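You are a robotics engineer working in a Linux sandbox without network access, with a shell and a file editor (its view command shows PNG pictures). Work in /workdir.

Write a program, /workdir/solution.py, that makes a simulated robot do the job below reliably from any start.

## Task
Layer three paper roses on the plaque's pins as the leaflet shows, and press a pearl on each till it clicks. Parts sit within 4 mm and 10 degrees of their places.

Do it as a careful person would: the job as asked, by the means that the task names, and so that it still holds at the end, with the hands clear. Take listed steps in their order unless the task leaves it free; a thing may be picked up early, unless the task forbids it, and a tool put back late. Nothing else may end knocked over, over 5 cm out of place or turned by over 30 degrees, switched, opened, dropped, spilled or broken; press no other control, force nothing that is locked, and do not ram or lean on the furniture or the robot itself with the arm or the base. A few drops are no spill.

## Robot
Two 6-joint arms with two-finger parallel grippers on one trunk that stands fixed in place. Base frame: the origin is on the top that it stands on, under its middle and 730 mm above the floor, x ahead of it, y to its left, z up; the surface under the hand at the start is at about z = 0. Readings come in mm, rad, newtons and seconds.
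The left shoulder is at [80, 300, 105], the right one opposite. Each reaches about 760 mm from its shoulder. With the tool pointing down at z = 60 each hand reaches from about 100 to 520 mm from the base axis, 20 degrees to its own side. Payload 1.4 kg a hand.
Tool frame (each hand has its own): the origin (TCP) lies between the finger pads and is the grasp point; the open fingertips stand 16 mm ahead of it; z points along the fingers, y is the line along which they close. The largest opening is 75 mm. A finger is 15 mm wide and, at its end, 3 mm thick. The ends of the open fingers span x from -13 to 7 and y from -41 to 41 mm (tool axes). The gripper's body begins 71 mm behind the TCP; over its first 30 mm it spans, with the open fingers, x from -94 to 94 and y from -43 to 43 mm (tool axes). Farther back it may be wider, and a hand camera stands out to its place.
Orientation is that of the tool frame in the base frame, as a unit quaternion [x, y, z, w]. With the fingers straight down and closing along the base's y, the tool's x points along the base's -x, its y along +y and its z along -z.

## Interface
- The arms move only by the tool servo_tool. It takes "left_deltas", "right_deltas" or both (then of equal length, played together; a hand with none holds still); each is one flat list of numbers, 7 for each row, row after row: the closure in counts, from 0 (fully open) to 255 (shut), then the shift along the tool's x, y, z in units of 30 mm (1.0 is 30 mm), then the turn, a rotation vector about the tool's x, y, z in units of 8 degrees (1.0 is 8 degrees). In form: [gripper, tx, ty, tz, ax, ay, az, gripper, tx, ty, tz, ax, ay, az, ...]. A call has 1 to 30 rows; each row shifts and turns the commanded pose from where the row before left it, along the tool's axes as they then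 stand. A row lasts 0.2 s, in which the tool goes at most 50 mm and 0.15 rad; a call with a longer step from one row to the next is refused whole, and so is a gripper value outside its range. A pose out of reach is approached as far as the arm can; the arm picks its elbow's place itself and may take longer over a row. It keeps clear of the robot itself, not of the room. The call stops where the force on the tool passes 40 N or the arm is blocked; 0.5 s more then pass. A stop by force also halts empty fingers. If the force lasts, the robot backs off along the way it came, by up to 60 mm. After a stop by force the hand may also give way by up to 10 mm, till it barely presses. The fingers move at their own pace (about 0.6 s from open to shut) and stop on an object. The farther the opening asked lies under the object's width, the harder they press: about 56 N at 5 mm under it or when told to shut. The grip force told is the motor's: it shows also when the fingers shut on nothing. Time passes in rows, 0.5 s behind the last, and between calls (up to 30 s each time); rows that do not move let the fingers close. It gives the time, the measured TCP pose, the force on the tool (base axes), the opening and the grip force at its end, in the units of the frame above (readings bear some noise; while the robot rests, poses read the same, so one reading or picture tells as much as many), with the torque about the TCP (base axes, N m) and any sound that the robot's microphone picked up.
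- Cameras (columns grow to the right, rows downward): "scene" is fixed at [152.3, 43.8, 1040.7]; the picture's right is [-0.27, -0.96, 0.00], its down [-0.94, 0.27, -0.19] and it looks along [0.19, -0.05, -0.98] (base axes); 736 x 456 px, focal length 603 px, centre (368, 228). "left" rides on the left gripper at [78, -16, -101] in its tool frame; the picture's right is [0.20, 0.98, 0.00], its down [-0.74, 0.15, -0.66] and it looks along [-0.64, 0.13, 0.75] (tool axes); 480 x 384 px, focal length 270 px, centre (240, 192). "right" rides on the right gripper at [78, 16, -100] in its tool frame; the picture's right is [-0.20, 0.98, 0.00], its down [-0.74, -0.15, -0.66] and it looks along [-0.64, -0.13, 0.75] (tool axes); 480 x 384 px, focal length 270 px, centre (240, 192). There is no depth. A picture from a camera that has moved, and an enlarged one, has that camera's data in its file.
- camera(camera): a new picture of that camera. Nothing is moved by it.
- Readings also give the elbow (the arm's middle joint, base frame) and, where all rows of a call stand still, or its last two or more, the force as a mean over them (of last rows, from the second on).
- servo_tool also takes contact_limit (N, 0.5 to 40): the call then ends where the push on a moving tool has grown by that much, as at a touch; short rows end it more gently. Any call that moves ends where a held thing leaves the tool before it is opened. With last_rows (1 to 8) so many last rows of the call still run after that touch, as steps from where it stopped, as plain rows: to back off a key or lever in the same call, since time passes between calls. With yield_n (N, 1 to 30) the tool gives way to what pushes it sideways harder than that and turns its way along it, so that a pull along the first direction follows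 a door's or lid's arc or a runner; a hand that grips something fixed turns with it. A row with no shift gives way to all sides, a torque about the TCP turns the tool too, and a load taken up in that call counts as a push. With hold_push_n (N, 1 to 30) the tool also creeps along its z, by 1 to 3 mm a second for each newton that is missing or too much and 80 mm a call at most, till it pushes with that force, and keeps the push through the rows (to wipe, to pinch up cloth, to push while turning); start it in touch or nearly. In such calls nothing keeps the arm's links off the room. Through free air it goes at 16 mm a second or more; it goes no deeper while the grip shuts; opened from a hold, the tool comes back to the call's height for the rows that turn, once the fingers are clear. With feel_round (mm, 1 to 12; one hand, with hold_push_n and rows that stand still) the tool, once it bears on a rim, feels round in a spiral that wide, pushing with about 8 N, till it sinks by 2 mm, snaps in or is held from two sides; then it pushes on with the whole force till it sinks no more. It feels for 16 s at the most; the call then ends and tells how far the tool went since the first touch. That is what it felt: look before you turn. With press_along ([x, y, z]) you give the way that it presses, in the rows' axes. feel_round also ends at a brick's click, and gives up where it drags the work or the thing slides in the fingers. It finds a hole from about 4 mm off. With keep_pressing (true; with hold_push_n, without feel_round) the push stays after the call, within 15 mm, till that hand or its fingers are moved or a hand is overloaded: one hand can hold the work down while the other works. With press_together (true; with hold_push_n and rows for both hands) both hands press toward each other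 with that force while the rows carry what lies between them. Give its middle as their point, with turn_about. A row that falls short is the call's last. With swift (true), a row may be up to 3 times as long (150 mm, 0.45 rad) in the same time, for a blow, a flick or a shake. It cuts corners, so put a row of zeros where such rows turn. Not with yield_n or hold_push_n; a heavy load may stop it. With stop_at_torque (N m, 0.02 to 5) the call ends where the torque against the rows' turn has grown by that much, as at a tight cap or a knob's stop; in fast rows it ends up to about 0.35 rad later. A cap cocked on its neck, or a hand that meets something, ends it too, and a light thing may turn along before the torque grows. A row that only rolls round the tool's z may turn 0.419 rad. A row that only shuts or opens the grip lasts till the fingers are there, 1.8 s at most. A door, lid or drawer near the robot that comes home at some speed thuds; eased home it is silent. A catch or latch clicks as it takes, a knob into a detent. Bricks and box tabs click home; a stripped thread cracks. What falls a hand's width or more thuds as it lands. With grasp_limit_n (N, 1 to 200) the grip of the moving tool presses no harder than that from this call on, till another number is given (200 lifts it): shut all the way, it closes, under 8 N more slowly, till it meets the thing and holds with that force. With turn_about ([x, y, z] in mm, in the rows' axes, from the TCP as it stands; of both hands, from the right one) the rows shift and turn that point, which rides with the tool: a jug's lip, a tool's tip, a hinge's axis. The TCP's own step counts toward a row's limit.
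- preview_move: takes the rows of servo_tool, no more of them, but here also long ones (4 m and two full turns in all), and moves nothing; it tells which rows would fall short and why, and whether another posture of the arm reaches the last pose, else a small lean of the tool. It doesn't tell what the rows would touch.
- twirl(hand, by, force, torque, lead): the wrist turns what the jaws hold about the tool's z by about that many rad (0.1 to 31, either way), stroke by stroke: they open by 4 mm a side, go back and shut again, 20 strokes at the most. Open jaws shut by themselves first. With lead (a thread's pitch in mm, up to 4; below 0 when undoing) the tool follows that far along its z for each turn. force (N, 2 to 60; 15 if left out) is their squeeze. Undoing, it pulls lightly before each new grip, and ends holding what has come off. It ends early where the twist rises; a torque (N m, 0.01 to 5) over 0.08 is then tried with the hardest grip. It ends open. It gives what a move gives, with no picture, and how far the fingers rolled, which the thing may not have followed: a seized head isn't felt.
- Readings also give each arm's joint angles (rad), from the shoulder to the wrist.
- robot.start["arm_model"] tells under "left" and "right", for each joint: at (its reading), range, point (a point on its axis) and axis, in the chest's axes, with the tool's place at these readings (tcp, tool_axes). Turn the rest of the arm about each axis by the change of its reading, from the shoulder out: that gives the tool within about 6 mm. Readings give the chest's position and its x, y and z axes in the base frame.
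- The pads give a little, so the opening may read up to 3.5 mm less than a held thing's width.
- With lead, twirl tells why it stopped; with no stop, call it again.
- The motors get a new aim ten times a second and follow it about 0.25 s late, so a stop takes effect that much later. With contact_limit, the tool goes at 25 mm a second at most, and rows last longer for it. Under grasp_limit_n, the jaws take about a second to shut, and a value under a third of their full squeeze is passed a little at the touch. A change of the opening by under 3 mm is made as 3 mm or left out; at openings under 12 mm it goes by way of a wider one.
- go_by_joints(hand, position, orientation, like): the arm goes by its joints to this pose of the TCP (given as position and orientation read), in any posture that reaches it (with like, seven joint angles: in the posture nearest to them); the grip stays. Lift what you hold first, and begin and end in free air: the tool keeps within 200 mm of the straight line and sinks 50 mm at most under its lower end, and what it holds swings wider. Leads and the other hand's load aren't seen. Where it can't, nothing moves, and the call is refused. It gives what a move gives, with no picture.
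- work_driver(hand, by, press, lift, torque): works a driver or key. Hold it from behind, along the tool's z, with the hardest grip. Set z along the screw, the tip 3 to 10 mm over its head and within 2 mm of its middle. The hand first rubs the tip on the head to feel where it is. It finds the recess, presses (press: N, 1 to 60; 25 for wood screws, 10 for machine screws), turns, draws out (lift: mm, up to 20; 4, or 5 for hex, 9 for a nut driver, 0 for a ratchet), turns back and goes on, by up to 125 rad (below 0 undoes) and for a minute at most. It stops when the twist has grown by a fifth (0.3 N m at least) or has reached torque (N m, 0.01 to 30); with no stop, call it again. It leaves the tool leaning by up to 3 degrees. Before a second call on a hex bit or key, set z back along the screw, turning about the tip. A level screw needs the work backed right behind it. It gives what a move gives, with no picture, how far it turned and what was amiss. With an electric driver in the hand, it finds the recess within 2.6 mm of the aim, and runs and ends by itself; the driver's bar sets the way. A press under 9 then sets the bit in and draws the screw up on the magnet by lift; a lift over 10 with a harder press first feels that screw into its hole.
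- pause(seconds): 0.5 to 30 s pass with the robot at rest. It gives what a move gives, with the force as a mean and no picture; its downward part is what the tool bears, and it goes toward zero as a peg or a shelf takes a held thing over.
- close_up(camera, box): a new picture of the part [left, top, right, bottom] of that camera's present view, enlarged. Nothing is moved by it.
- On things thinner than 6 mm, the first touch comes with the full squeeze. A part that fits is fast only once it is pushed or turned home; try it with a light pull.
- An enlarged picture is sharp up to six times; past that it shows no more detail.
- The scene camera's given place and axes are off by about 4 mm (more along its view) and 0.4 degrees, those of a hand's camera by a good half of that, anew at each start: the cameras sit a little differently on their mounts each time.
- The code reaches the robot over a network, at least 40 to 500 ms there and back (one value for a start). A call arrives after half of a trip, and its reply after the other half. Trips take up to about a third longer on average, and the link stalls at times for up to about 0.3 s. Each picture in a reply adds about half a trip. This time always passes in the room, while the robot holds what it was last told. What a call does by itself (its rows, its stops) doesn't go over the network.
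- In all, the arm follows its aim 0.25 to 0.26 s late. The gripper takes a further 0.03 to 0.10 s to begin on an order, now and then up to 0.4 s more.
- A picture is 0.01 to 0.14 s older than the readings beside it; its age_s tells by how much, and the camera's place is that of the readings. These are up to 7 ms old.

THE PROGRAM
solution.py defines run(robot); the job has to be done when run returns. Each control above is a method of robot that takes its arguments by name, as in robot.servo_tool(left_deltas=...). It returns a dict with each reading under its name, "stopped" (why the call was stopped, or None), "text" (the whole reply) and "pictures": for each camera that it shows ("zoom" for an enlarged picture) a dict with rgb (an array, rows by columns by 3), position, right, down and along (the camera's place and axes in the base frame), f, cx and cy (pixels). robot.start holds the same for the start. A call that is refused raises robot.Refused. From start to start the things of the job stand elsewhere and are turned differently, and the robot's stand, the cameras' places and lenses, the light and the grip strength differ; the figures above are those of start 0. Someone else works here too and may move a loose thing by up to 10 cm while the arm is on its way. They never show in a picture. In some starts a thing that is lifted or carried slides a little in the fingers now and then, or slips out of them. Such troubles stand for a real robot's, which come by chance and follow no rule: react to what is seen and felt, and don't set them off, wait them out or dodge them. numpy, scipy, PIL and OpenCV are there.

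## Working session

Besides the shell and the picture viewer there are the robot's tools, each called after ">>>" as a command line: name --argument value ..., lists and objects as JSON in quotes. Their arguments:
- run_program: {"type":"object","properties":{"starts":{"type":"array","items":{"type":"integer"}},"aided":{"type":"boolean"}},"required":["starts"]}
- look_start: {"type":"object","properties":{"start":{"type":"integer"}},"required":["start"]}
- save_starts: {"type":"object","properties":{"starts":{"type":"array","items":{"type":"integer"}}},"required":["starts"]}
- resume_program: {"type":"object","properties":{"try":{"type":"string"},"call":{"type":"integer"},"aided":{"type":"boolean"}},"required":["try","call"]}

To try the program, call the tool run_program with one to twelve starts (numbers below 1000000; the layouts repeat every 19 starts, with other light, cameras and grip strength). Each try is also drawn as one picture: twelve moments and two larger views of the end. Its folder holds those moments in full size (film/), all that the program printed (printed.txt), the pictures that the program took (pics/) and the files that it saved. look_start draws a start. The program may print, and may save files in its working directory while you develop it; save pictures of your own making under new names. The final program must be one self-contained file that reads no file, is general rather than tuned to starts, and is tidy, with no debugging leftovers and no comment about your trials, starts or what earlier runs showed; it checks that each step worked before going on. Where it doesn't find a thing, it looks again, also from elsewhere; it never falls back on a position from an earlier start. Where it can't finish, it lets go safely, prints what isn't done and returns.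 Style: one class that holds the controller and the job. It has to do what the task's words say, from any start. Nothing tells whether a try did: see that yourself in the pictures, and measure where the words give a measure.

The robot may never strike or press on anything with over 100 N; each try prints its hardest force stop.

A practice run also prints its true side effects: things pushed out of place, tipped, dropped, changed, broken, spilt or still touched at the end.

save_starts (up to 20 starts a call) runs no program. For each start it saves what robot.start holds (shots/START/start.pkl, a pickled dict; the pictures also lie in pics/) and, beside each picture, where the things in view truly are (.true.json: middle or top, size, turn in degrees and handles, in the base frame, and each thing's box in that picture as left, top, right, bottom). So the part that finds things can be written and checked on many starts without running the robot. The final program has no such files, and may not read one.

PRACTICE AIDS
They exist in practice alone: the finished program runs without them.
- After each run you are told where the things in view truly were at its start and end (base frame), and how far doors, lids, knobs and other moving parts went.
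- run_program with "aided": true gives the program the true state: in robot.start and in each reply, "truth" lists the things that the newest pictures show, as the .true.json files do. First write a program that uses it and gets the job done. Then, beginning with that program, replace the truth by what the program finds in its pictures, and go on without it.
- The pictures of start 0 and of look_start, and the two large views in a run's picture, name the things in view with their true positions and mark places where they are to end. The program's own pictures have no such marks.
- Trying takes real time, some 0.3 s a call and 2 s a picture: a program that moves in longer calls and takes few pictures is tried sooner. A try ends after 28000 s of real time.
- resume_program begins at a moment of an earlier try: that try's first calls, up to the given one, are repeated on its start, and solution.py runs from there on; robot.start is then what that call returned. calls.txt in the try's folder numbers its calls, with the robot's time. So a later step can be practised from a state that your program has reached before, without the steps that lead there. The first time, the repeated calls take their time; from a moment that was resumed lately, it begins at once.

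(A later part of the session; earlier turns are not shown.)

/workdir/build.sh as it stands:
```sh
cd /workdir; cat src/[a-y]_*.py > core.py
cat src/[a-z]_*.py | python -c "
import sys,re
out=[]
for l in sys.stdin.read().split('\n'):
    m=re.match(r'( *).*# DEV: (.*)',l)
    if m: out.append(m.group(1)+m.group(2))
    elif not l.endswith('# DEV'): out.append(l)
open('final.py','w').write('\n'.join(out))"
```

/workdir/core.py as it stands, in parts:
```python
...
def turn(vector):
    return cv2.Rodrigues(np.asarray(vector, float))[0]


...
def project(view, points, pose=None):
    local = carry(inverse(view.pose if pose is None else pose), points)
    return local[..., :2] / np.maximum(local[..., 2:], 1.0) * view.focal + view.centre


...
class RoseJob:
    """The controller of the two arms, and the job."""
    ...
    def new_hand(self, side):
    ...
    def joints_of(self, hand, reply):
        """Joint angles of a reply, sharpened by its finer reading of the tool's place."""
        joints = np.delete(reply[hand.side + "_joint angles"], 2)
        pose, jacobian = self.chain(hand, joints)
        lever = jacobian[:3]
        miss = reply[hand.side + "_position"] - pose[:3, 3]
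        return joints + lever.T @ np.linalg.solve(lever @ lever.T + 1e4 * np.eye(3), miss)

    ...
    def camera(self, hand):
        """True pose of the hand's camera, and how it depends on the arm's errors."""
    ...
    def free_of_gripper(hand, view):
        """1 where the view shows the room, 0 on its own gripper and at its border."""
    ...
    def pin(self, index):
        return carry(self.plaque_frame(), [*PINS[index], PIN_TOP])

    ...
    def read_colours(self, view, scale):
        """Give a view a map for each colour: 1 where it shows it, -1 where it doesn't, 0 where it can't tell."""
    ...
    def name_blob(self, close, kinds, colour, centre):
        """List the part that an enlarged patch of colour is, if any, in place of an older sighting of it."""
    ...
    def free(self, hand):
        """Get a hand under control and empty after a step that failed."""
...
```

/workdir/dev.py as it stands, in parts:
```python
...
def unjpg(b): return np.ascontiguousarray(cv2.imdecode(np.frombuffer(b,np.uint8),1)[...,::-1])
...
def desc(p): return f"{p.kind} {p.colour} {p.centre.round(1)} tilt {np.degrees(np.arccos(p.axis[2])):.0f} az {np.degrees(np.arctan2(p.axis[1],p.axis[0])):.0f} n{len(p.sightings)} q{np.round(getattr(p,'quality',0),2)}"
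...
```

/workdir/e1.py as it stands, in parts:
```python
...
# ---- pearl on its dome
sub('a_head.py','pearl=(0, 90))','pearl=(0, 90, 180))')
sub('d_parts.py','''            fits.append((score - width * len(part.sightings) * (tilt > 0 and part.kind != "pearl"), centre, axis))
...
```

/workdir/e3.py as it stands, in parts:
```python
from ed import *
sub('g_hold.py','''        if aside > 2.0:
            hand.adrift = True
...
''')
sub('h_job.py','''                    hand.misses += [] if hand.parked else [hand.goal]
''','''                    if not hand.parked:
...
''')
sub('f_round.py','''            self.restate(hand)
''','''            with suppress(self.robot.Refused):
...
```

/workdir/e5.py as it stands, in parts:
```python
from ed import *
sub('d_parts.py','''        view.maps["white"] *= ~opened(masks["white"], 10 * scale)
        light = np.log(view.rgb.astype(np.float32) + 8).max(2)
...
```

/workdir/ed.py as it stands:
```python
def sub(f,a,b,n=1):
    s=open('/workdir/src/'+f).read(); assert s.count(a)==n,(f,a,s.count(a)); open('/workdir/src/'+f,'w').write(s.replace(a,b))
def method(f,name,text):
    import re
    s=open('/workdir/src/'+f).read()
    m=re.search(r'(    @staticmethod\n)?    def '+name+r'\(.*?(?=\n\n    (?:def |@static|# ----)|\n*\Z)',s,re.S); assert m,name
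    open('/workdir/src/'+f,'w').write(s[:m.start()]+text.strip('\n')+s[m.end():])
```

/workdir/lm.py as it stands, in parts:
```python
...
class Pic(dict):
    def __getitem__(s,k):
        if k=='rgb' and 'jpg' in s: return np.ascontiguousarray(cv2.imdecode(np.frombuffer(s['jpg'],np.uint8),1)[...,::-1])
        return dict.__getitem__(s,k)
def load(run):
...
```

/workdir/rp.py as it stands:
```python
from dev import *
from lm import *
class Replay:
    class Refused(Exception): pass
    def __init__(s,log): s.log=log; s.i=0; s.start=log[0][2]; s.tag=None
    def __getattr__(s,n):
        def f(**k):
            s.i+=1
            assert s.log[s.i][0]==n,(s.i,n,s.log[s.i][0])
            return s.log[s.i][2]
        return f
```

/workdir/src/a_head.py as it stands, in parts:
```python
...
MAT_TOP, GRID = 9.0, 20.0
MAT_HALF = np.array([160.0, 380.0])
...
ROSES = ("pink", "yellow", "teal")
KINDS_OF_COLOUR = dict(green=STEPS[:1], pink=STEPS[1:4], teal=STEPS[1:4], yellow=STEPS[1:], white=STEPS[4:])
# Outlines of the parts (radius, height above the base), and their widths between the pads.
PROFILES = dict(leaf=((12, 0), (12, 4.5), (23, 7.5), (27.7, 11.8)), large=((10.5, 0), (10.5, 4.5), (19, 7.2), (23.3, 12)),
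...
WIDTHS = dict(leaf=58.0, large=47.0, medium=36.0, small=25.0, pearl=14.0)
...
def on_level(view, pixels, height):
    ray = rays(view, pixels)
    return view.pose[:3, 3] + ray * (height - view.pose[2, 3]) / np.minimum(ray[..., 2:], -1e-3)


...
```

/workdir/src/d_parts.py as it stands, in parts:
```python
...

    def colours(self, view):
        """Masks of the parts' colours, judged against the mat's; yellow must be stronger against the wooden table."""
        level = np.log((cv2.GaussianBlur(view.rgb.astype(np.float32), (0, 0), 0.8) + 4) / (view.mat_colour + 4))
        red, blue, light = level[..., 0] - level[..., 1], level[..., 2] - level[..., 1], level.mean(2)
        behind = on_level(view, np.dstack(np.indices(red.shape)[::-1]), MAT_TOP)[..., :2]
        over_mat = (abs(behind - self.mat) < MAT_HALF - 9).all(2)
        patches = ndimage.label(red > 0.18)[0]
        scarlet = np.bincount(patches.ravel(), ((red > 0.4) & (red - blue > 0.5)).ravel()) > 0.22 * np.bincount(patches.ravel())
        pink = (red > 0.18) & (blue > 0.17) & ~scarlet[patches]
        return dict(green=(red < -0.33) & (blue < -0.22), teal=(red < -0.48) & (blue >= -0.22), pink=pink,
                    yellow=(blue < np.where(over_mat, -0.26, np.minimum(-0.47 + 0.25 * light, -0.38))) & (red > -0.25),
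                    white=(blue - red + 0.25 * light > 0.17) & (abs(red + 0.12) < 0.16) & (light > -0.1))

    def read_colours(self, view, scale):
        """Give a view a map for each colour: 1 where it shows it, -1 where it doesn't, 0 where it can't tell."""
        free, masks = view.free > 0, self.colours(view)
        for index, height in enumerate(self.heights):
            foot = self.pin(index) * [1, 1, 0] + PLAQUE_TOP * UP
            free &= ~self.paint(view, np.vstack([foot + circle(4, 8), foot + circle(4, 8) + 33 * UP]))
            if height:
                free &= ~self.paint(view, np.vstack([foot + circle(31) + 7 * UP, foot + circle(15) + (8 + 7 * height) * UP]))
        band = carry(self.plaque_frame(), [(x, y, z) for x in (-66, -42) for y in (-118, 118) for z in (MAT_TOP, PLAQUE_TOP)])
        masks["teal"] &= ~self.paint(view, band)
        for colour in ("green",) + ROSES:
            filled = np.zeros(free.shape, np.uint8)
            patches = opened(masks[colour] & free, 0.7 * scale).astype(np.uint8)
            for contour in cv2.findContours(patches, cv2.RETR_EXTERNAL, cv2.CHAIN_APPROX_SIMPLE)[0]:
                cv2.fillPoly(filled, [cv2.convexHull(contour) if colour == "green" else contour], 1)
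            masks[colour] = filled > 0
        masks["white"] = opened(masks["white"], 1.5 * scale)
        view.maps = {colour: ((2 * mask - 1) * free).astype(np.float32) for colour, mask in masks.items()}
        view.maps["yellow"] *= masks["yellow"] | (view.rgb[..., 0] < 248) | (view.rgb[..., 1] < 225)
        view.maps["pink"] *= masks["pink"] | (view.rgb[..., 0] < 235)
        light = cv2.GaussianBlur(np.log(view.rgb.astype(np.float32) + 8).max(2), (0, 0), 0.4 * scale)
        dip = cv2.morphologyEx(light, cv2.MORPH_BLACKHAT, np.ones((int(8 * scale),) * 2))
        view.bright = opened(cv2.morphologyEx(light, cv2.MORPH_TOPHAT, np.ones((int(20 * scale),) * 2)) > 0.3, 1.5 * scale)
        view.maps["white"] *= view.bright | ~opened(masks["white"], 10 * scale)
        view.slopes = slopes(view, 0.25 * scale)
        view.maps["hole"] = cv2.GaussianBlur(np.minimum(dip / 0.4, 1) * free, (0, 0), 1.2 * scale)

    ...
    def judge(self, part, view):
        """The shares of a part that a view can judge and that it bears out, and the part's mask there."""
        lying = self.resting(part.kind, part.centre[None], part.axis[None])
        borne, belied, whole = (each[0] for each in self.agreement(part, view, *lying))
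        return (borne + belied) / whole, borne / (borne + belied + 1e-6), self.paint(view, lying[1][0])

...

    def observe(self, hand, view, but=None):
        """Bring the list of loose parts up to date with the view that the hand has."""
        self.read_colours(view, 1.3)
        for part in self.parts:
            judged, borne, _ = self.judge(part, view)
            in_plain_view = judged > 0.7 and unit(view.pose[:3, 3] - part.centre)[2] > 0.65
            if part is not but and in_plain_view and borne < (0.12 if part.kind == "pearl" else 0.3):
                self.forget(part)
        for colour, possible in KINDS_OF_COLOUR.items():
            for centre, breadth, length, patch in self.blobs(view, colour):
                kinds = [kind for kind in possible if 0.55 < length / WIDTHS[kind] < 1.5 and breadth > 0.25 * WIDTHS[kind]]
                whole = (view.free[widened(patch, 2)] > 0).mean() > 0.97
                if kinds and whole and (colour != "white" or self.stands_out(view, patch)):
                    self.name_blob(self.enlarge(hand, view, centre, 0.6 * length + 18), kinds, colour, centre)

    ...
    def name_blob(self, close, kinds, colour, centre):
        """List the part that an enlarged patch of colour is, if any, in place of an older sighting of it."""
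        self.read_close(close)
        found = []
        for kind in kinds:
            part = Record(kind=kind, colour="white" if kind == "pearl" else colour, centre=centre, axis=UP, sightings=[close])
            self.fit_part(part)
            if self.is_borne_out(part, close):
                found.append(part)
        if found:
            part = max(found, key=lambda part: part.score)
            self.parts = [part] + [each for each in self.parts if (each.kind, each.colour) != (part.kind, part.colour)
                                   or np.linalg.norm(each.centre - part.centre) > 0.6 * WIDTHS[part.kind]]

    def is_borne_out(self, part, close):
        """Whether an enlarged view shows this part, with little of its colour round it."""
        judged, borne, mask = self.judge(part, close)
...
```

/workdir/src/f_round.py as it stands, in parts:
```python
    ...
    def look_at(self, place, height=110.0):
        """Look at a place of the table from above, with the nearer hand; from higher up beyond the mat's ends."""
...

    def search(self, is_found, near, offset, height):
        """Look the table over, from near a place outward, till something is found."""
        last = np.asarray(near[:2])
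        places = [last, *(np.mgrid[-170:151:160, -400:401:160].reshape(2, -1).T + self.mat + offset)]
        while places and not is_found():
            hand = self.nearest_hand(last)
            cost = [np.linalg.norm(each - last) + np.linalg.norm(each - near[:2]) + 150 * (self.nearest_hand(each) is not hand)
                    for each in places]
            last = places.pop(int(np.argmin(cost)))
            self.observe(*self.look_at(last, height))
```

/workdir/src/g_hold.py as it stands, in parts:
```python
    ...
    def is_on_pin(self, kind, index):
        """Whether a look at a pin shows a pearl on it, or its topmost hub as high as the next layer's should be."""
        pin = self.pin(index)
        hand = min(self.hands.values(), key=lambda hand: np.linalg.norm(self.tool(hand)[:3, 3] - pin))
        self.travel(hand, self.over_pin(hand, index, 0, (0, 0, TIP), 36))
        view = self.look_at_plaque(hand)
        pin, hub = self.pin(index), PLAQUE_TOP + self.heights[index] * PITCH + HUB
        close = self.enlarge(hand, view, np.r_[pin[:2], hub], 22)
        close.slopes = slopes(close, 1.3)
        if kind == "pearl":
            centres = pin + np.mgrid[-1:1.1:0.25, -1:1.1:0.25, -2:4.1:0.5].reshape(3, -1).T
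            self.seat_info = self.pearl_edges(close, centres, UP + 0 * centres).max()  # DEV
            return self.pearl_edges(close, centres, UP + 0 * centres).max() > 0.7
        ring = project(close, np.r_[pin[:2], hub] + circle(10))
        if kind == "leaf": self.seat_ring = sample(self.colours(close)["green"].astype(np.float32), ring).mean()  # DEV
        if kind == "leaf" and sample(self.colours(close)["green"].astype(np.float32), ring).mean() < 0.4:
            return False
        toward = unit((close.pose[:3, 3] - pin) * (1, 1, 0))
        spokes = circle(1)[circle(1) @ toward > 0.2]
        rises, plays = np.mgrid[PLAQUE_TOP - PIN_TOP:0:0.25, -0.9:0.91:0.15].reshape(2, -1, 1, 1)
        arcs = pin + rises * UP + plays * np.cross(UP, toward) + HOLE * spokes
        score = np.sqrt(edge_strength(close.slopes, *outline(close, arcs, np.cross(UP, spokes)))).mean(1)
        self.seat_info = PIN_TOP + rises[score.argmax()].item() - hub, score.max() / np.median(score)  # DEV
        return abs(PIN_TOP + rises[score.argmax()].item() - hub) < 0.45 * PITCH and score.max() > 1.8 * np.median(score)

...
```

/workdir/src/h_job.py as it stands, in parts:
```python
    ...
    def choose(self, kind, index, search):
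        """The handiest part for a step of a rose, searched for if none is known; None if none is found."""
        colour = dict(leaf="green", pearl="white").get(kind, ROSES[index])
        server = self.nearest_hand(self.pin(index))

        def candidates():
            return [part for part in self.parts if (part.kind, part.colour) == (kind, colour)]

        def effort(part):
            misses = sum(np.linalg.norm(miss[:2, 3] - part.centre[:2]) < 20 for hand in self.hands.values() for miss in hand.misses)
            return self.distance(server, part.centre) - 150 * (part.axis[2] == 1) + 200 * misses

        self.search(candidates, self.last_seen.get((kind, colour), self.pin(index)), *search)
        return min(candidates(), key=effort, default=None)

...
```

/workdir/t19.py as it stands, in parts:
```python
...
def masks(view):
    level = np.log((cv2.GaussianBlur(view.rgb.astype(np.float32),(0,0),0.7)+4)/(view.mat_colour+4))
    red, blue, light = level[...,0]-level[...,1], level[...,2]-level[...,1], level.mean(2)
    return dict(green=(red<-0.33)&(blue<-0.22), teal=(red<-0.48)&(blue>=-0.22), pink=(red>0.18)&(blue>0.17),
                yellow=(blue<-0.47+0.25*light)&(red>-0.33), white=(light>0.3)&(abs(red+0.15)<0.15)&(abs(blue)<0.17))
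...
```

```bash
cd /workdir; nproc; free -g | head -2; rm -rf tmp/src027; cp -r src tmp/src027; sh build.sh; cp core.py tmp/core027.py; cat ed.py; cat devsol.py; du -sh runs; df -h /workdir | tail -1
```

```text
2
               total        used        free      shared  buff/cache   available
Mem:               3           0           3           0           0           3
def sub(f,a,b,n=1):
    s=open('/workdir/src/'+f).read(); assert s.count(a)==n,(f,a,s.count(a)); open('/workdir/src/'+f,'w').write(s.replace(a,b))
def method(f,name,text):
    import re
    s=open('/workdir/src/'+f).read()
    m=re.search(r'(    @staticmethod\n)?    def '+name+r'\(.*?(?=\n\n    (?:def |@static|# ----)|\n*\Z)',s,re.S); assert m,name
    open('/workdir/src/'+f,'w').write(s[:m.start()]+text.strip('\n')+s[m.end():])
import sys,os; sys.path.insert(0,'/workdir')
from dev import *
class Flipper(Dev):
    def add(J,kind,index):
        if (kind,index)==('leaf',0): flips(J.robot,J)
        if kind=='pearl': raise KeyboardInterrupt('enough')
        return super().add(kind,index)
class Domer(Dev):
    def add(J,kind,index):
        if kind!='pearl': J.heights[index]+=1; return
        if index==0:
            for n in range(12):
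              try:
                J.recover(); c=[p for p in J.parts if p.kind=='pearl' and p.axis[2]>-.5]
                if not c: break
                p=min(c,key=lambda p:p.axis[2]); ax=p.axis; p.axis=-ax
                try: pl=J.plan(p,1,0)
                finally: p.axis=ax
                J.bring(pl)
              except (RuntimeError,J.robot.Refused) as e: J.trouble(e)
            J.robot.p('DOMED',[desc(p) for p in J.parts if p.kind=='pearl'])
        return super().add(kind,index)
def flips(S,J):
    for n,kind in enumerate(('small','medium','large','leaf')*2):
      try:
        J.recover(); S.tag=('flip',kind)
        c=[p for p in J.parts if p.kind==kind and p.axis[2]==1 and not hasattr(p,'done')]
        p=min(c,key=lambda p:J.distance(J.nearest_hand(p.centre),p.centre)); H=J.nearest_hand(p.centre)
        opts=[(J.crowding(J.grasp(p,h,rad(-36))[None],p)[0]+J.strain(H,J.grasp(p,h,rad(-36))),h) for h in rad(np.arange(0,360,10))]
        pl=Record(part=p,hand=H,pose=J.grasp(p,min(opts)[1],rad(-36)),lean=rad(-36),end=0,index=1)
        if min(opts)[0]>10 or not J.approach(pl): continue
        J.grip(pl)
        spots=np.mgrid[-40:81:20,-300:301:20].reshape(2,-1).T+J.mat; spots=spots[(J.distance(H,spots)>340)&(J.distance(H,spots)<440)]
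        sp=spots[J.gaps(np.c_[spots,9+0*spots[:,0]],None).argmax()]; b=J.bearing(H,sp)
        J.travel(H,pose_with(attitude(b,0),np.r_[sp,150]))
        J.pass_through(H,[J.reach_leaning(H,pose_with(attitude(b,rad(l)),np.r_[sp,z])) for l,z in((45,160),(85,165),(100,165))],30)
        H.load=None; J.set_grip(H,75,4)
        J.pass_through(H,[J.reach_leaning(H,pose_with(attitude(b,rad(l)),np.r_[sp,z])) for l,z in((85,170),(45,160),(0,120))],30)
        n0=set(map(id,J.parts)); J.observe(H,J.look(H)); new=[q for q in J.parts if id(q) not in n0]
        S.p('DROPPED',kind,'at',sp,[desc(q) for q in new])
        for q in new[:1]: q.done=1
      except (RuntimeError,S.Refused,ValueError,TypeError) as e: J.trouble(e)
def run(robot):
    S=Spy(robot); S.budget=1500; n=int(os.getcwd().split('start')[-1])
    J=(Flipper if 900<=n<950 else Domer if 950<=n<1000 else Dev)(S)
    try: J.run()
    except BaseException as e: S.p('END',traceback.format_exc())
    S.p('done',J.heights,'cpu',time.process_time()); S.save()
9.9G	runs
/dev/vda        252G   13G   69G  16% /
```

```bash
cd /workdir; python - <<'E'
from ed import *
sub('d_parts.py','''        view.maps["yellow"] *= masks["yellow"] | (view.rgb[..., 0] < 248) | (view.rgb[..., 1] < 225)
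        view.maps["pink"] *= masks["pink"] | (view.rgb[..., 0] < 235)
''','''        for colour in ("green",) + ROSES:
            view.maps[colour] *= masks[colour] | (view.rgb.max(2) < WASHED_OUT)
''')
sub('a_head.py','''# Outlines of the parts''','''# From this brightness on, a sheen or the sun may have washed a paper's colour out.
WASHED_OUT = 215
# Outlines of the parts''')
sub('d_parts.py','''    def observe(self, hand, view, but=None):
        """Bring the list of loose parts up to date with the view that the hand has."""
''','''    def observe(self, hand, view, but=None, doubted=None):
        """Bring the list of loose parts up to date with the view that the hand has; those of a doubted colour are named anew."""
''')
sub('d_parts.py','''            if part is not but and in_plain_view and borne < (0.12 if part.kind == "pearl" else 0.3):
''','''            is_gone = borne < (0.12 if part.kind == "pearl" else 0.3)
            if part is not but and in_plain_view and (is_gone or part.colour == doubted):
''')
sub('d_parts.py','''        if found:
            part = max(found, key=lambda part: part.score)
            self.parts = [part] + [each for each in self.parts if (each.kind, each.colour) != (part.kind, part.colour)
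                                   or np.linalg.norm(each.centre - part.centre) > 0.6 * WIDTHS[part.kind]]
''','''        if found:
            part = max(found, key=lambda part: part.score * np.sqrt(self.judge(part, close)[0]))
            same = [each for each in self.parts
                    if each.colour == part.colour and np.linalg.norm(each.centre - part.centre) < 0.6 * WIDTHS[each.kind]]
            if all(WIDTHS[each.kind] <= WIDTHS[part.kind] for each in same):
                self.parts = [part] + [each for each in self.parts if not any(each is other for other in same)]
''')
sub('f_round.py','''    def search(self, is_found, near, offset, height):
''','''    def search(self, is_found, near, offset, height, colour=None):
''')
sub('f_round.py','''            self.observe(*self.look_at(last, height))''','''            self.observe(*self.look_at(last, height), doubted=colour)''')
sub('h_job.py','''self.pin(index)), *search)''','''self.pin(index)), *search, colour)''')
E
sh build.sh
cat > t91.py <<'E'
# collect close views of parts from dev runs
from rp import *
import re
cases=[]
for d in sorted(glob.glob('runs/02[4-7]_start*')):
    if not os.path.exists(d+'/log.stream'): continue
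    L=load(d[5:]) if len(glob.glob(d+'*'))==1 else None
    if L is None:
        L=[];f=open(d+'/log.stream','rb')
        while 1:
            try: e=pickle.load(f)
            except Exception: break
            L.append(e)
    for l in open(d+'/out.txt'):
        m=re.match(r'\[ *(\d+) +\d+\] +(found|inspect (?:True|False)) (\w+) (\w+) ',l); u=re.match(r"\[ *(\d+) +\d+\] +unnamed (\[.*?\]) (\w+) ",l)
        if not(m or u): continue
        i=int((m or u).group(1)); why='inspect' if m and m.group(2)!='found' else 'observe'
        while L[i][0]!='close_up' or L[i][1]['view']['why']!=why: i-=1
        kinds=eval(u.group(2)) if u else [m.group(3)]; colour=u.group(3) if u else m.group(4)
        cases.append(dict(run=d[5:],i=i,why=why,kinds=kinds,colour=colour,view=L[i][1]['view'],jpg=dict.__getitem__(list(L[i][2]['pictures'].values())[0],'jpg'),line=l.strip()))
pickle.dump(cases,open('tmp/cases.pkl','wb')); print(len(cases))
E
time python t91.py; ls -la tmp/cases.pkl
```

```text
1607
-rw-r--r-- 1 agent agent 106914875 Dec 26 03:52 tmp/cases.pkl
real	0m2.541s
user	0m2.014s
sys	0m0.626s
```

```bash
cd /workdir; cat > t92.py <<'E'
from rp import *
import importlib.util,multiprocessing as mp
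spec=importlib.util.spec_from_file_location('old','tmp/core027.py'); old=importlib.util.module_from_spec(spec); spec.loader.exec_module(old)
cases=pickle.load(open('tmp/cases.pkl','rb'))
def mk(c,K):
    v=Record(**c['view']); v.rgb=unjpg(c['jpg']); v.free=RoseJob.free_of_gripper(Record(side=v.side,mount=v.mount,opening=v.opening),v)
    J=K(None); J.mat,J.plaque,J.heights=v.mat,v.plaque,v.heights; J.read_colours(v,v.scale); return J,v
def one(n):
    cv2.setNumThreads(1); c=cases[n]; res=[]
    pairs=[mk(c,K) for K in (old.RoseJob,RoseJob)]
    col=c['colour']; cols=[col] if 'pearl' not in c['kinds'] else ['yellow','white']
    v=pairs[0][1]; near=np.hypot(*(np.dstack(np.indices(v.free.shape)[::-1])-project(v,v.point)).transpose(2,0,1))<(WIDTHS[c['kinds'][0]]/2+5)*v.scale
    ch=sum(((pairs[0][1].maps[k]!=pairs[1][1].maps[k])&near).sum() for k in cols)/near.sum()
    if ch<0.02: return None
    kinds=c['kinds'] if c['why']=='inspect' or 'unnamed' in c['line'] or col in('green','white') else [k for k in KINDS_OF_COLOUR[col] if 0.55<WIDTHS[c['kinds'][0]]/WIDTHS[k]<1.5]
    for J,v in pairs:
        J.name_blob(v,kinds,col,v.point); res.append(J.parts[0] if J.parts else None)
    a,b=res
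    diff=(a is None)!=(b is None) or (a is not None and (a.kind!=b.kind or np.linalg.norm(a.centre-b.centre)>1.0 or a.axis@b.axis<0.97))
    return n,c['run'],c['i'],c['why'],kinds,round(ch,2),'DIFF' if diff else 'same',a and desc(a),'=>',b and desc(b)
if __name__=='__main__':
    with mp.Pool(2) as P:
        for r in P.imap(one,range(len(cases)),8):
            if r: print(*r,flush=True)
E
export OMP_NUM_THREADS=1 OPENBLAS_NUM_THREADS=1; time timeout 570 python t92.py > tmp/t92.txt; wc -l tmp/t92.txt; grep -c DIFF tmp/t92.txt; tail -1 tmp/t92.txt; grep DIFF tmp/t92.txt | cut -c1-260
```

```text
429 tmp/t92.txt
20
1606 027_start111 803 inspect ['pearl'] 0.14 same pearl white [ 267.4 -180.    16. ] tilt 0 az 0 n1 q[0.99 0.85 0.   0.88] => pearl white [ 267.4 -180.    16. ] tilt 0 az 0 n1 q[0.99 0.86 0.   0.88]
280 024_start903 34 observe ['pearl'] 0.06 DIFF pearl white [500.5 119.2  16. ] tilt 91 az -178 n1 q[0.98 0.95 0.   0.93] => pearl white [500.1 120.7  15.9] tilt 90 az -160 n1 q[0.97 0.88 0.04 0.77]
478 024_start910 534 observe ['large', 'medium'] 0.09 DIFF large teal [241.2 138.4  16. ] tilt 0 az 0 n1 q[0.99 0.83 0.   0.  ] => large teal [240.1 137.5  16. ] tilt 0 az 0 n1 q[0.86 0.96 0.   0.  ]
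579 026_start13 185 observe ['small'] 0.43 DIFF None => small teal [282.2 -14.3  32.3] tilt 65 az 19 n1 q[0.54 0.93 0.14 0.  ]
716 026_start903 37 observe ['pearl'] 0.2 DIFF pearl white [500.3 119.4  15.8] tilt 90 az -178 n1 q[0.98 0.95 0.   0.93] => pearl white [499.8 120.8  15.9] tilt 90 az -161 n1 q[0.96 0.87 0.04 0.8 ]
781 026_start910 92 inspect ['medium'] 0.07 DIFF medium teal [192.1  90.1   9.5] tilt 19 az -100 n1 q[1.   0.95 0.   0.  ] => medium teal [192.2  88.2   7. ] tilt 0 az 0 n1 q[0.91 0.97 0.   0.  ]
844 026_start950 52 observe ['large', 'medium'] 0.16 DIFF large yellow [210.9 206.3  10.9] tilt 31 az -99 n1 q[0.99 0.94 0.11 0.  ] => large yellow [211.1 199.3   8.5] tilt 10 az -117 n1 q[0.78 0.97 0.   0.  ]
845 026_start950 55 observe ['large', 'medium', 'small'] 0.05 DIFF medium yellow [221.6  92.9  12.5] tilt 45 az -158 n1 q[0.99 0.92 0.01 0.  ] => medium yellow [222.9  92.8  12.8] tilt 54 az -166 n1 q[0.95 0.99 0.   0.  ]
903 026_start953 58 observe ['large', 'medium', 'small'] 0.06 DIFF medium yellow [223.2  70.3  17.8] tilt 13 az -75 n1 q[0.99 0.94 0.09 0.  ] => medium yellow [223.7  68.1  16. ] tilt 0 az 0 n1 q[0.89 0.97 0.04 0.  ]
997 027_start100 50 observe ['large', 'medium', 'small'] 0.1 DIFF medium teal [200.5 272.5  11.3] tilt 52 az 146 n1 q[1.   0.89 0.07 0.  ] => medium teal [200.1 272.5  11.4] tilt 43 az 128 n1 q[0.94 0.92 0.04 0.  ]
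1160 027_start103 291 observe ['small'] 0.49 DIFF small teal [281.8  27.4  32.2] tilt 69 az -30 n1 q[0.55 0.78 0.25 0.  ] => None
1188 027_start104 37 observe ['large', 'medium'] 0.37 DIFF None => large yellow [309.  336.6  12.8] tilt 36 az 92 n1 q[0.46 0.89 0.   0.  ]
1198 027_start104 63 observe ['pearl'] 0.12 DIFF pearl white [404.6 -70.2  15.9] tilt 90 az 120 n1 q[0.98 0.98 0.   0.92] => pearl white [402.9 -70.7  15.9] tilt 90 az 100 n1 q[0.98 0.86 0.07 0.79]
1326 027_start106 589 inspect ['small'] 0.03 DIFF small yellow [541.6 253.1   9.6] tilt 29 az -9 n1 q[0.99 0.91 0.   0.  ] => small yellow [541.  253.1  10.1] tilt 49 az -7 n1 q[0.97 0.96 0.   0.  ]
1427 027_start108 198 observe ['small'] 0.17 DIFF None => small teal [278.  -21.4  31.7] tilt 57 az 1 n1 q[0.68 0.81 0.12 0.  ]
1441 027_start108 536 observe ['small'] 0.16 DIFF None => small teal [277.8 -21.   31.7] tilt 57 az -0 n1 q[0.71 0.78 0.11 0.  ]
1468 027_start109 51 observe ['large', 'medium'] 0.11 DIFF large yellow [173.6 247.9  11.1] tilt 30 az 88 n1 q[0.99 0.93 0.02 0.  ] => large yellow [174.3 247.4   7. ] tilt 0 az 0 n1 q[0.84 0.96 0.   0.  ]
1485 027_start109 278 inspect ['large'] 0.11 DIFF large yellow [173.7 248.3  11.6] tilt 34 az 70 n1 q[0.99 0.96 0.09 0.  ] => large yellow [174.7 247.1   7. ] tilt 0 az 0 n1 q[0.85 0.95 0.   0.  ]
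1488 027_start109 293 inspect ['large'] 0.11 DIFF large yellow [173.9 248.   11.3] tilt 32 az 80 n1 q[1.   0.95 0.04 0.  ] => large yellow [174.6 247.4   7. ] tilt 0 az 0 n1 q[0.86 0.95 0.   0.  ]
1494 027_start109 362 observe ['large', 'medium'] 0.12 DIFF large yellow [173.5 247.7  10.5] tilt 24 az 95 n1 q[0.99 0.93 0.05 0.  ] => large yellow [173.7 246.9   8.1] tilt 7 az 45 n1 q[0.89 0.99 0.08 0.  ]
1495 027_start109 366 inspect ['large'] 0.09 DIFF large yellow [173.4 247.4  11.2] tilt 31 az 83 n1 q[0.99 0.95 0.01 0.  ] => large yellow [174.6 247.1   7. ] tilt 0 az 0 n1 q[0.87 0.95 0.   0.  ]
real	6m45.074s
user	11m26.132s
sys	0m42.056s
```

```bash
cd /workdir; python - <<'E'
from ed import *
sub('a_head.py','''# From this brightness on, a sheen or the sun may have washed a paper's colour out.
WASHED_OUT = 215
''','')
method('d_parts.py','colours','''
    def colours(self, view):
        """Masks of the parts' colours, judged against the mat's, and of where bright light may have washed each out."""
        level = np.log((cv2.GaussianBlur(view.rgb.astype(np.float32), (0, 0), 0.8) + 4) / (view.mat_colour + 4))
        red, blue, light = level[..., 0] - level[..., 1], level[..., 2] - level[..., 1], level.mean(2)
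        behind = on_level(view, np.dstack(np.indices(red.shape)[::-1]), MAT_TOP)[..., :2]
        over_mat = (abs(behind - self.mat) < MAT_HALF - 9).all(2)
        patches = ndimage.label(red > 0.18)[0]
        scarlet = np.bincount(patches.ravel(), ((red > 0.4) & (red - blue > 0.5)).ravel()) > 0.22 * np.bincount(patches.ravel())
        masks = dict(green=(red < -0.33) & (blue < -0.22), teal=(red < -0.48) & (blue >= -0.22),
                     pink=(red > 0.18) & (blue > 0.17) & ~scarlet[patches],
                     yellow=(blue < np.where(over_mat, -0.26, np.minimum(-0.47 + 0.25 * light, -0.38))) & (red > -0.25),
                     white=(blue - red + 0.25 * light > 0.17) & (abs(red + 0.12) < 0.16) & (light > -0.1))
        sheen, glare = view.rgb.max(2) > 210, (view.rgb[..., :2] >= (248, 225)).all(2)
        return masks, dict(green=sheen & (red < -0.22), teal=sheen & (red < -0.22), pink=view.rgb[..., 0] >= 235,
                           yellow=glare | (sheen & (blue < -0.04)))
''')
sub('d_parts.py','''        free, masks = view.free > 0, self.colours(view)
''','''        free, (masks, washed_out) = view.free > 0, self.colours(view)
''')
sub('d_parts.py','''        for colour in ("green",) + ROSES:
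            view.maps[colour] *= masks[colour] | (view.rgb.max(2) < WASHED_OUT)
''','''        for colour, mask in washed_out.items():
            view.maps[colour] *= masks[colour] | ~mask
''')
sub('g_hold.py','self.colours(close)["green"]','self.colours(close)[0]["green"]',2)
E
sh build.sh; export OMP_NUM_THREADS=1 OPENBLAS_NUM_THREADS=1; time timeout 570 python t92.py > tmp/t92.txt; wc -l tmp/t92.txt; grep -c DIFF tmp/t92.txt; tail -1 tmp/t92.txt; grep DIFF tmp/t92.txt | cut -c1-260
```

```text
97 tmp/t92.txt
12
1595 027_start111 625 observe ['pearl'] 0.04 same pearl white [265.3 269.   16. ] tilt 0 az 0 n1 q[1.   0.77 0.   0.86] => pearl white [265.3 269.   16. ] tilt 0 az 0 n1 q[1.   0.77 0.   0.86]
781 026_start910 92 inspect ['medium'] 0.05 DIFF medium teal [192.1  90.1   9.5] tilt 19 az -100 n1 q[1.   0.95 0.   0.  ] => medium teal [192.2  88.2   7. ] tilt 0 az 0 n1 q[0.91 0.97 0.   0.  ]
844 026_start950 52 observe ['large', 'medium'] 0.16 DIFF large yellow [210.9 206.3  10.9] tilt 31 az -99 n1 q[0.99 0.94 0.11 0.  ] => large yellow [211.2 199.4   8.3] tilt 0 az 180 n1 q[0.77 0.95 0.   0.  ]
845 026_start950 55 observe ['large', 'medium', 'small'] 0.05 DIFF medium yellow [221.6  92.9  12.5] tilt 45 az -158 n1 q[0.99 0.92 0.01 0.  ] => medium yellow [222.6  92.6  13.5] tilt 52 az -161 n1 q[0.95 0.98 0.02 0.  ]
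903 026_start953 58 observe ['large', 'medium', 'small'] 0.06 DIFF medium yellow [223.2  70.3  17.8] tilt 13 az -75 n1 q[0.99 0.94 0.09 0.  ] => medium yellow [223.7  68.2  16. ] tilt 0 az 0 n1 q[0.88 0.97 0.05 0.  ]
997 027_start100 50 observe ['large', 'medium', 'small'] 0.08 DIFF medium teal [200.5 272.5  11.3] tilt 52 az 146 n1 q[1.   0.89 0.07 0.  ] => medium teal [200.6 272.2  10.9] tilt 46 az 167 n1 q[0.89 0.96 0.   0.  ]
1160 027_start103 291 observe ['small'] 0.04 DIFF small teal [281.8  27.4  32.2] tilt 69 az -30 n1 q[0.55 0.78 0.25 0.  ] => None
1188 027_start104 37 observe ['large', 'medium'] 0.37 DIFF None => large yellow [309.  336.6  12.8] tilt 36 az 92 n1 q[0.46 0.89 0.   0.  ]
1468 027_start109 51 observe ['large', 'medium'] 0.11 DIFF large yellow [173.6 247.9  11.1] tilt 30 az 88 n1 q[0.99 0.93 0.02 0.  ] => large yellow [174.3 247.4   7. ] tilt 0 az 0 n1 q[0.84 0.96 0.   0.  ]
1485 027_start109 278 inspect ['large'] 0.1 DIFF large yellow [173.7 248.3  11.6] tilt 34 az 70 n1 q[0.99 0.96 0.09 0.  ] => large yellow [174.3 247.1   9.6] tilt 18 az 48 n1 q[0.89 0.97 0.02 0.  ]
1488 027_start109 293 inspect ['large'] 0.1 DIFF large yellow [173.9 248.   11.3] tilt 32 az 80 n1 q[1.   0.95 0.04 0.  ] => large yellow [173.4 246.7  10.3] tilt 22 az 84 n1 q[0.91 0.97 0.01 0.  ]
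1494 027_start109 362 observe ['large', 'medium'] 0.12 DIFF large yellow [173.5 247.7  10.5] tilt 24 az 95 n1 q[0.99 0.93 0.05 0.  ] => large yellow [173.7 246.9   8.1] tilt 7 az 45 n1 q[0.89 0.99 0.08 0.  ]
1495 027_start109 366 inspect ['large'] 0.09 DIFF large yellow [173.4 247.4  11.2] tilt 31 az 83 n1 q[0.99 0.95 0.01 0.  ] => large yellow [174.6 247.1   7. ] tilt 0 az 0 n1 q[0.87 0.95 0.   0.  ]
real	4m42.076s
user	6m23.576s
sys	0m38.150s
```

```bash
cd /workdir; grep -n -i "leant\|forearm" -r runs/027_start101/*.txt | head; awk -F'[][ ]+' '$2>=600 && $2<=660' runs/027_start101/out.txt | cut -c1-220; sed -n 625,636p runs/027_start101/calls.txt | cut -c1-200; echo; awk -F'[][ ]+' '($2>=440 && $2<=540) || ($2>=690 && $2<=790)' runs/027_start106/out.txt | cut -c1-220
```

```text
runs/027_start101/out.txt:161:[631   811]    !! servo_tool None ['the left forearm leant on something, up to 4 N']
[601   757]   sunk 6 calls -2.74 r 378.02
[603   757]   check [-0.15  0.05] base-pin [-0.09 -0.97 -7.55] axis [0.42 1.89] open 24.1
[608   762]   seated True (-1.0, np.float64(2.778035963519472)) 
[608   762] ===== pearl 0
[608   762] plan pearl white [416.1 288.6  15.9] tilt 90 az -106 n1 q[0.99 0.93 0.   0.9 ] | left head 70 (bear -3 r 348) lean 40 end -40 crowd 0.0 0.5s
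[615   779]   inspect False pearl white [414.7 289.7  15.8] tilt 90 az -127 n1 q[1.   0.22 0.   0.73]
[615   779] plan pearl white [414.7 289.7  15.8] tilt 90 az -127 n1 q[1.   0.22 0.   0.73] | left head 50 (bear -3 r 347) lean 40 end -40 crowd 0.0 0.5s
[619   785]   inspect False pearl white [413.3 289.8  15.9] tilt 90 az -106 n1 q[0.99 0.34 0.   0.86]
[619   785] plan pearl white [413.3 289.8  15.9] tilt 90 az -106 n1 q[0.99 0.34 0.   0.86] | left head 70 (bear -3 r 345) lean 40 end -40 crowd 0.0 0.5s
[623   791]   inspect True pearl white [413.3 289.8  15.9] tilt 90 az -108 n1 q[0.99 0.26 0.   0.88]
[627   801]   grip opening 12.5 tipz 16.06 moved [ 0.09 -0.    0.09]
[627   801]   put_down
[631   811]    !! servo_tool None ['the left forearm leant on something, up to 4 N']
[638   818]    found pearl white [270.5 293.5  16. ] tilt 0 az 180 n1 q[0.99 0.7  0.   0.83] 
[638   818]   put at [270.68 294.19  17.47]
[638   818] plan pearl white [270.5 293.5  16. ] tilt 0 az 180 n1 q[0.99 0.7  0.   0.83] | left head -0 (bear -4 r 202) lean 0 end None crowd 0.0 0.3s
[642   826]   inspect True pearl white [270.5 293.6  16. ] tilt 0 az 0 n1 q[0.98 0.82 0.   0.83]
[646   831]   centred 2 calls; aim [ 0.5  -0.11 23.5 ] at [ 1.03  0.17 24.19] moved [-0.02 -0.34] clarity 3.73
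[647   834]   grip opening 12.5 tipz 17.19 moved [-0.02  0.08  0.2 ]
[649   834]   hold [ 0.92 -0.38 24.2 ] rise 0.0 push -0.65 clarity 3.3
[652   839]   check [ 0.15 -0.03] base-pin [-0.18 -1.2   7.32] axis [ 0.58 -0.38] open 12.5
625 795.9 s servo_tool
626 797.3 s servo_tool
627 800.6 s servo_tool
628 807.4 s servo_tool
629 808.4 s servo_tool
630 808.6 s camera
631 810.8 s servo_tool
632 812.2 s servo_tool
633 813.7 s servo_tool
634 814.9 s servo_tool
635 817.0 s servo_tool
636 818.3 s servo_tool

[481   616]   seated False (-6.0, np.float64(2.933502543444839)) 
[500   646]    found medium teal [251.5 484.9  16. ] tilt 0 az -180 n1 q[1.   0.97 0.   0.  ] 
[500   646] plan medium teal [251.5 484.9  16. ] tilt 0 az -180 n1 q[1.   0.97 0.   0.  ] | left head 40 (bear 41 r 264) lean 0 end None crowd 0.0 0.3s
[504   653]   inspect True medium teal [251.6 484.9  16. ] tilt 0 az 0 n2 q[0.99 0.97 0.   0.  ]
[513   662]   centred 7 calls; aim [ 0.5   0.03 20.  ] at [ 2.17  0.3  21.2 ] moved [-0.74  0.29] clarity 3.31
[514   665]   grip opening 34.8 tipz 14.22 moved [ 0.6  -0.16 -0.06]
[516   665]   hold [ 2.24 -0.57 20.29] rise 0.94 push -0.8 clarity 3.19
[519   672]   check [ 0.07 -0.08] base-pin [-1.17 -0.24 16.96] axis [-0.45  0.14] open 34.8
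[528   680]   lined 7 calls [ 0.27 -0.94  5.2 ] plaque [319.86 110.15   0.06]
[534   686]   sunk 6 calls -1.78 r 394.4
[536   686]   check [0.02 0.01] base-pin [-0.79  0.09 -6.92] axis [ 1.54 -2.16] open 34.8
[695   900]   centred 9 calls; aim [ 0.5   0.05 20.  ] at [ 0.8  -0.19 20.38] moved [-0.64  0.17] clarity 2.95
[696   903]   grip opening 24.0 tipz 13.38 moved [ 0.2  -0.25 -0.06]
[698   903]   hold [ 0.94  0.14 20.44] rise 0.08 push 0.27 clarity 2.78
[701   908]   check [-0.   -0.07] base-pin [ 0.81 -1.97 10.97] axis [-0.27 -0.08] open 24.0
[731   933] TROUBLE RuntimeError("the hand doesn't come over the pin") ['thread', 'line_up', 'line_up']
[734   937]   put_down
[742   948]    found small teal [343.5 295.7  16. ] tilt 0 az 0 n1 q[1.   0.97 0.   0.  ] 
[742   948]   put at [343.71 295.43  15.87]
[745   954]   seated False (-6.25, np.float64(3.1997326326477658)) 
[745   954] plan small teal [343.5 295.7  16. ] tilt 0 az 0 n1 q[1.   0.97 0.   0.  ] | left head -0 (bear -3 r 293) lean 0 end None crowd 0.0 0.2s
[749   962]   inspect True small teal [343.5 295.6  16. ] tilt 0 az 0 n2 q[1.   0.97 0.   0.  ]
[752   964]   centred 2 calls; aim [ 0.5  0.1 20. ] at [ 0.38  0.07 20.31] moved [-0.28  0.43] clarity 3.03
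[753   968]   grip opening 24.0 tipz 13.31 moved [-0.33  0.25 -0.33]
[755   968]   hold [ 0.23  0.01 20.01] rise 0.34 push -0.05 clarity 2.63
[758   973]   check [ 0.01 -0.04] base-pin [ 0.96 -0.55 12.09] axis [-0.65 -0.07] open 24.0
[761   976]   lined 1 calls [ 0.52 -0.28  3.85] plaque [319.82 110.17   0.08]
[766   981]   sunk 5 calls -1.36 r 392.24
[768   981]   check [-0.04  0.1 ] base-pin [-0.12  0.28 -6.52] axis [ 1.25 -1.89] open 24.0
[773   986]   seated True (-0.75, np.float64(2.794260191644483)) 
[773   986] ===== pearl 0
[773   986] plan pearl white [435.2  78.7  15.9] tilt 90 az 38 n1 q[1.   0.98 0.   0.89] | left head -130 (bear -31 r 449) lean 28 end -40 crowd 0.0 0.7s
[777   995]   inspect True pearl white [436.4  76.7  15.9] tilt 90 az 38 n1 q[0.99 0.91 0.   0.89]
[781  1004]   grip opening 12.6 tipz 13.01 moved [-0.13 -0.17  0.02]
[781  1004]   put_down
[790  1021]    found pearl white [270.2 297.1  16. ] tilt 0 az 0 n1 q[0.99 0.84 0.   0.89] 
[790  1021]   put at [267.94 294.6   18.61]
[790  1021] plan pearl white [270.2 297.1  16. ] tilt 0 az 0 n1 q[0.99 0.84 0.   0.89] | left head -0 (bear -4 r 220) lean 0 end None crowd 0.0 0.3s
```

```bash
cd /workdir; python - <<'E'
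from rp import *
L=load('027_start101')
for i in range(627,637):
    n,k,r=L[i]
    if n=='servo_tool': print(i,np.array(r['left_joint angles']),np.array(r['left_position']),np.array(r['left_elbow']),np.array(r['left_contact_force']),np.array(r['right_position']), r['text'].split('\n')[-1][:100])
print(np.array(L[0][2]['arm_model']['left']['range']))
E
grep -h "leant\|touched\|against" runs/0[12]*/out.txt | cut -c1-160 | sort | uniq -c | sort -rn | head -20; grep -l "leant" runs/0*/out.txt; cat runs/027_start101/printed.txt | head; ls runs/027_start101 runs/027_start101/film
```

```text
627 [0.29 0.29 0.   1.91 0.82 2.27 1.55] [422.6 267.5  33.7] [151.9 273.1 358. ] [-1.6  0.9 -0.6] [ 160.9 -423.4  185.7] chest axes: [[1.0, 0.0, 0.0], [0.0, 1.0, 0.0], [0.0, 0.0, 1.0]]
628 [0.07 0.6  0.   1.66 1.48 1.57 0.06] [285.  281.8  38.4] [229.2 288.9 323. ] [-7.8 -0.3  0.5] [ 161.  -423.3  185.7] chest axes: [[1.0, 0.0, 0.0], [0.0, 1.0, 0.0], [0.0, 0.0, 1.0]]
629 [0.07 0.6  0.   1.66 1.48 1.57 0.06] [285.3 281.3  38.8] [228.9 288.2 323. ] [-0.4  0.3  0.3] [ 161.  -423.3  185.7] chest axes: [[1.0, 0.0, 0.0], [0.0, 1.0, 0.0], [0.0, 0.0, 1.0]]
631 [0.07 0.66 0.   1.67 1.45 1.57 0.06] [282.1 282.1  22.6] [240.9 288.  314.1] [-6.3  1.3  1. ] [ 161.  -423.3  185.6] chest axes: [[1.0, 0.0, 0.0], [0.0, 1.0, 0.0], [0.0, 0.0, 1.0]]
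632 [0.07 0.66 0.   1.67 1.44 1.57 0.06] [283.7 281.6  21.2] [241. 287. 314.] [-2.  -0.8 -0.3] [ 161.  -423.3  185.6] chest axes: [[1.0, 0.0, 0.0], [0.0, 1.0, 0.0], [0.0, 0.0, 1.0]]
633 [0.07 0.66 0.   1.67 1.44 1.57 0.06] [284.4 281.2  20.1] [241. 287. 314.] [-1.3 -0.2  1. ] [ 161.  -423.3  185.6] chest axes: [[1.0, 0.0, 0.0], [0.0, 1.0, 0.0], [0.0, 0.0, 1.0]]
634 [0.07 0.66 0.   1.67 1.44 1.57 0.06] [284.5 281.2  20.2] [241. 287. 314.] [0.  0.7 0.9] [ 161.1 -423.3  185.6] chest axes: [[1.0, 0.0, 0.0], [0.0, 1.0, 0.0], [0.0, 0.0, 1.0]]
635 [0.07 0.55 0.   1.65 1.48 1.57 0.06] [288.5 281.   50.6] [217.  288.  330.2] [ 4.   0.5 -0.3] [ 161.1 -423.3  185.6] chest axes: [[1.0, 0.0, 0.0], [0.0, 1.0, 0.0], [0.0, 0.0, 1.0]]
636 [0.07 0.55 0.   1.66 1.48 1.57 0.06] [288.5 281.2  50.6] [217.1 289.  329.9] [ 4.2 -0.6  0. ] [ 161.1 -423.3  185.6] chest axes: [[1.0, 0.0, 0.0], [0.0, 1.0, 0.0], [0.0, 0.0, 1.0]]
[[-2.58  3.02]
 [-1.54  2.06]
 [ 0.    0.  ]
 [ 0.03  3.05]
 [-1.54  1.54]
 [ 0.03  3.11]
 [-2.06  2.06]]
      1 [766  1460]    !! servo_tool None ['the right forearm leant on something, up to 5 N']
      1 [764  1456]    !! servo_tool None ['the right forearm leant on something, up to 5 N']
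      1 [763  1454]    !! servo_tool None ['the right forearm leant on something, up to 9 N']
      1 [631   811]    !! servo_tool None ['the left forearm leant on something, up to 4 N']
runs/024_start6/out.txt
runs/027_start101/out.txt
The pink rose is done.
The yellow rose is done.
The teal rose is done.
runs/027_start101:
calls.txt
film
film.png
log.stream
out.txt
pics
printed.txt
solution.py

runs/027_start101/film:
00_0s.png
01_40s.png
02_82s.png
03_130s.png
04_189s.png
05_268s.png
06_413s.png
07_567s.png
08_736s.png
09_863s.png
10_1010s.png
11_1146s.png
```

```bash
cd /workdir; cat > solution.py <<'E'
def run(robot):
    robot.camera(camera="scene")
    print(robot.pause(seconds=1)["text"])
E
python - <<'E'
from rp import *
L=load('027_start101')
J=RoseJob(None); J.robot=Record(start=L[0][2]); 
st=dict(L[0][2]); J.robot.start=st
H=J.new_hand('left')
q=J.joints_of(H,L[631][2])
rotation, shift = np.eye(3), np.zeros(3)
for axis, point, angle in zip(H.axes, H.points, q - H.zero):
    p=rotation @ point + shift; print(p, rotation@axis); rotation = rotation @ turn(axis * angle); shift = p - rotation @ point
print(L[630][1]['view']['mat'],L[630][1]['view']['tool'][:3,3])
E
```

```text
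[ 60.3 299.9  64.3] [ 0.  0. -1.]
[ 80.25 298.54 105.2 ] [0.07 1.   0.  ]
[240.97 287.65 314.41] [0.07 1.   0.  ]
[459.95 272.86 189.93] [0.07 1.   0.  ]
[447.81 273.65 106.9 ] [ 0.8  -0.05 -0.59]
[395.22 277.15 101.95] [ 0.59 -0.04  0.8 ]
[270. 110.] [281.31 292.73  47.31]
```

>>> resume_program --try "027_start101" --call 631

```text
start 101: the program ran to its end; ended at 813 s after 2 calls; force stops 0; side effects: rose pearl is still touched; rose leaflet is still touched; picture: runs/028_start101/film.png
truly, at the start (base frame, mm): green leaf layer middle [177.0, 464.0, 16.0], turned 110.0 degrees; green leaf layer middle [180.0, -213.0, 16.0], turned 51.0 degrees; green leaf layer middle [408.0, -89.0, 16.0], turned -46.0 degrees; large pink petal layer middle [338.0, -258.0, 16.0], turned -139.0 degrees; large yellow petal layer middle [266.0, 470.0, 16.0], turned 14.0 degrees; large teal petal layer middle [414.0, 120.0, 16.0], turned 113.0 degrees; medium pink petal layer middle [256.0, 315.0, 16.0], turned 133.0 degrees; medium yellow petal layer middle [420.0, -177.0, 16.0], turned 67.0 degrees; medium teal petal layer middle [354.0, 380.0, 16.0], turned -128.0 degrees; small pink petal layer middle [423.0, 184.0, 16.0], turned -111.0 degrees; small yellow petal layer middle [330.0, 227.0, 16.0], turned 4.0 degrees; small teal petal layer middle [289.0, -131.0, 16.0], turned 167.0 degrees; pearl cap middle [414.0, -5.0, 16.0], turned 140.0 degrees; pearl cap middle [331.0, -61.0, 16.0], turned 139.0 degrees; pearl cap middle [426.0, 277.0, 16.0], turned 73.0 degrees; wooden heart middle [399.0, -360.0, 9.0], turned -75.0 degrees
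truly, at the end (base frame, mm): green leaf layer middle [242.0, 172.0, 30.0], turned 13.0 degrees; green leaf layer middle [242.0, 28.0, 30.0], turned 121.0 degrees; green leaf layer middle [254.0, 99.0, 30.0], turned -14.0 degrees; large pink petal layer middle [242.0, 172.0, 36.0], turned -80.0 degrees; large yellow petal layer middle [254.0, 100.0, 36.0], turned -73.0 degrees; large teal petal layer middle [242.0, 29.0, 36.0], turned 124.0 degrees; medium pink petal layer middle [242.0, 173.0, 41.0], turned 66.0 degrees; medium yellow petal layer middle [254.0, 99.0, 41.0], turned 111.0 degrees; medium teal petal layer middle [242.0, 29.0, 41.0], turned 155.0 degrees; small pink petal layer middle [242.0, 173.0, 47.0], turned -69.0 degrees; small yellow petal layer middle [253.0, 100.0, 47.0], turned -23.0 degrees; small teal petal layer middle [242.0, 28.0, 47.0], turned -174.0 degrees; pearl cap middle [413.0, -6.0, 16.0], turned -134.0 degrees; pearl cap middle [330.0, -62.0, 16.0], turned -135.0 degrees; pearl cap middle [277.0, 283.0, 23.0], turned 18.0 degrees; teal t-shirt middle [238.0, -400.0, 33.0], its own corners (two of the hem, then the upper outer ends) [[159.0, -347.0, 2.0], [334.0, -327.0, 5.0], [305.0, -395.0, 1.0], [216.0, -403.0, 1.0]], the middle of its top edge [302.0, -417.0, 2.0], 18% lying open
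clock: 812.7
left_position: [282.3, 281.8, 22.6]
left_orientation: [0.004, 0.95, 0.018, -0.312]
left_contact_force: [-4.9, 0.0, 0.2]
left_mean force: [-4.85, 0.29, 0.39]
left_moment: [0.0, 0.02, -0.02]
left_opening: 12.5
left_grip_force: 17.1
left_joint angles: [0.068, 0.656, 0.0, 1.669, 1.45, 1.569, 0.059]
left_elbow: [241.0, 287.9, 313.9]
right_position: [161.1, -423.2, 185.4]
right_orientation: [0.431, 0.896, -0.048, 0.098]
right_contact_force: [-1.1, 0.6, -0.2]
right_mean force: [-0.57, 0.13, -0.05]
right_moment: [-0.07, 0.1, -0.02]
right_opening: 33.1
right_grip_force: 0.2
right_joint angles: [-0.881, -0.421, 0.0, 1.894, 1.45, 1.576, 0.016]
right_elbow: [4.1, -231.9, 346.1]
chest position: [0.3, -0.1, 105.2]
chest axes: [[1.0, 0.0, 0.0], [0.0, 1.0, 0.0], [0.0, 0.0, 1.0]]
```

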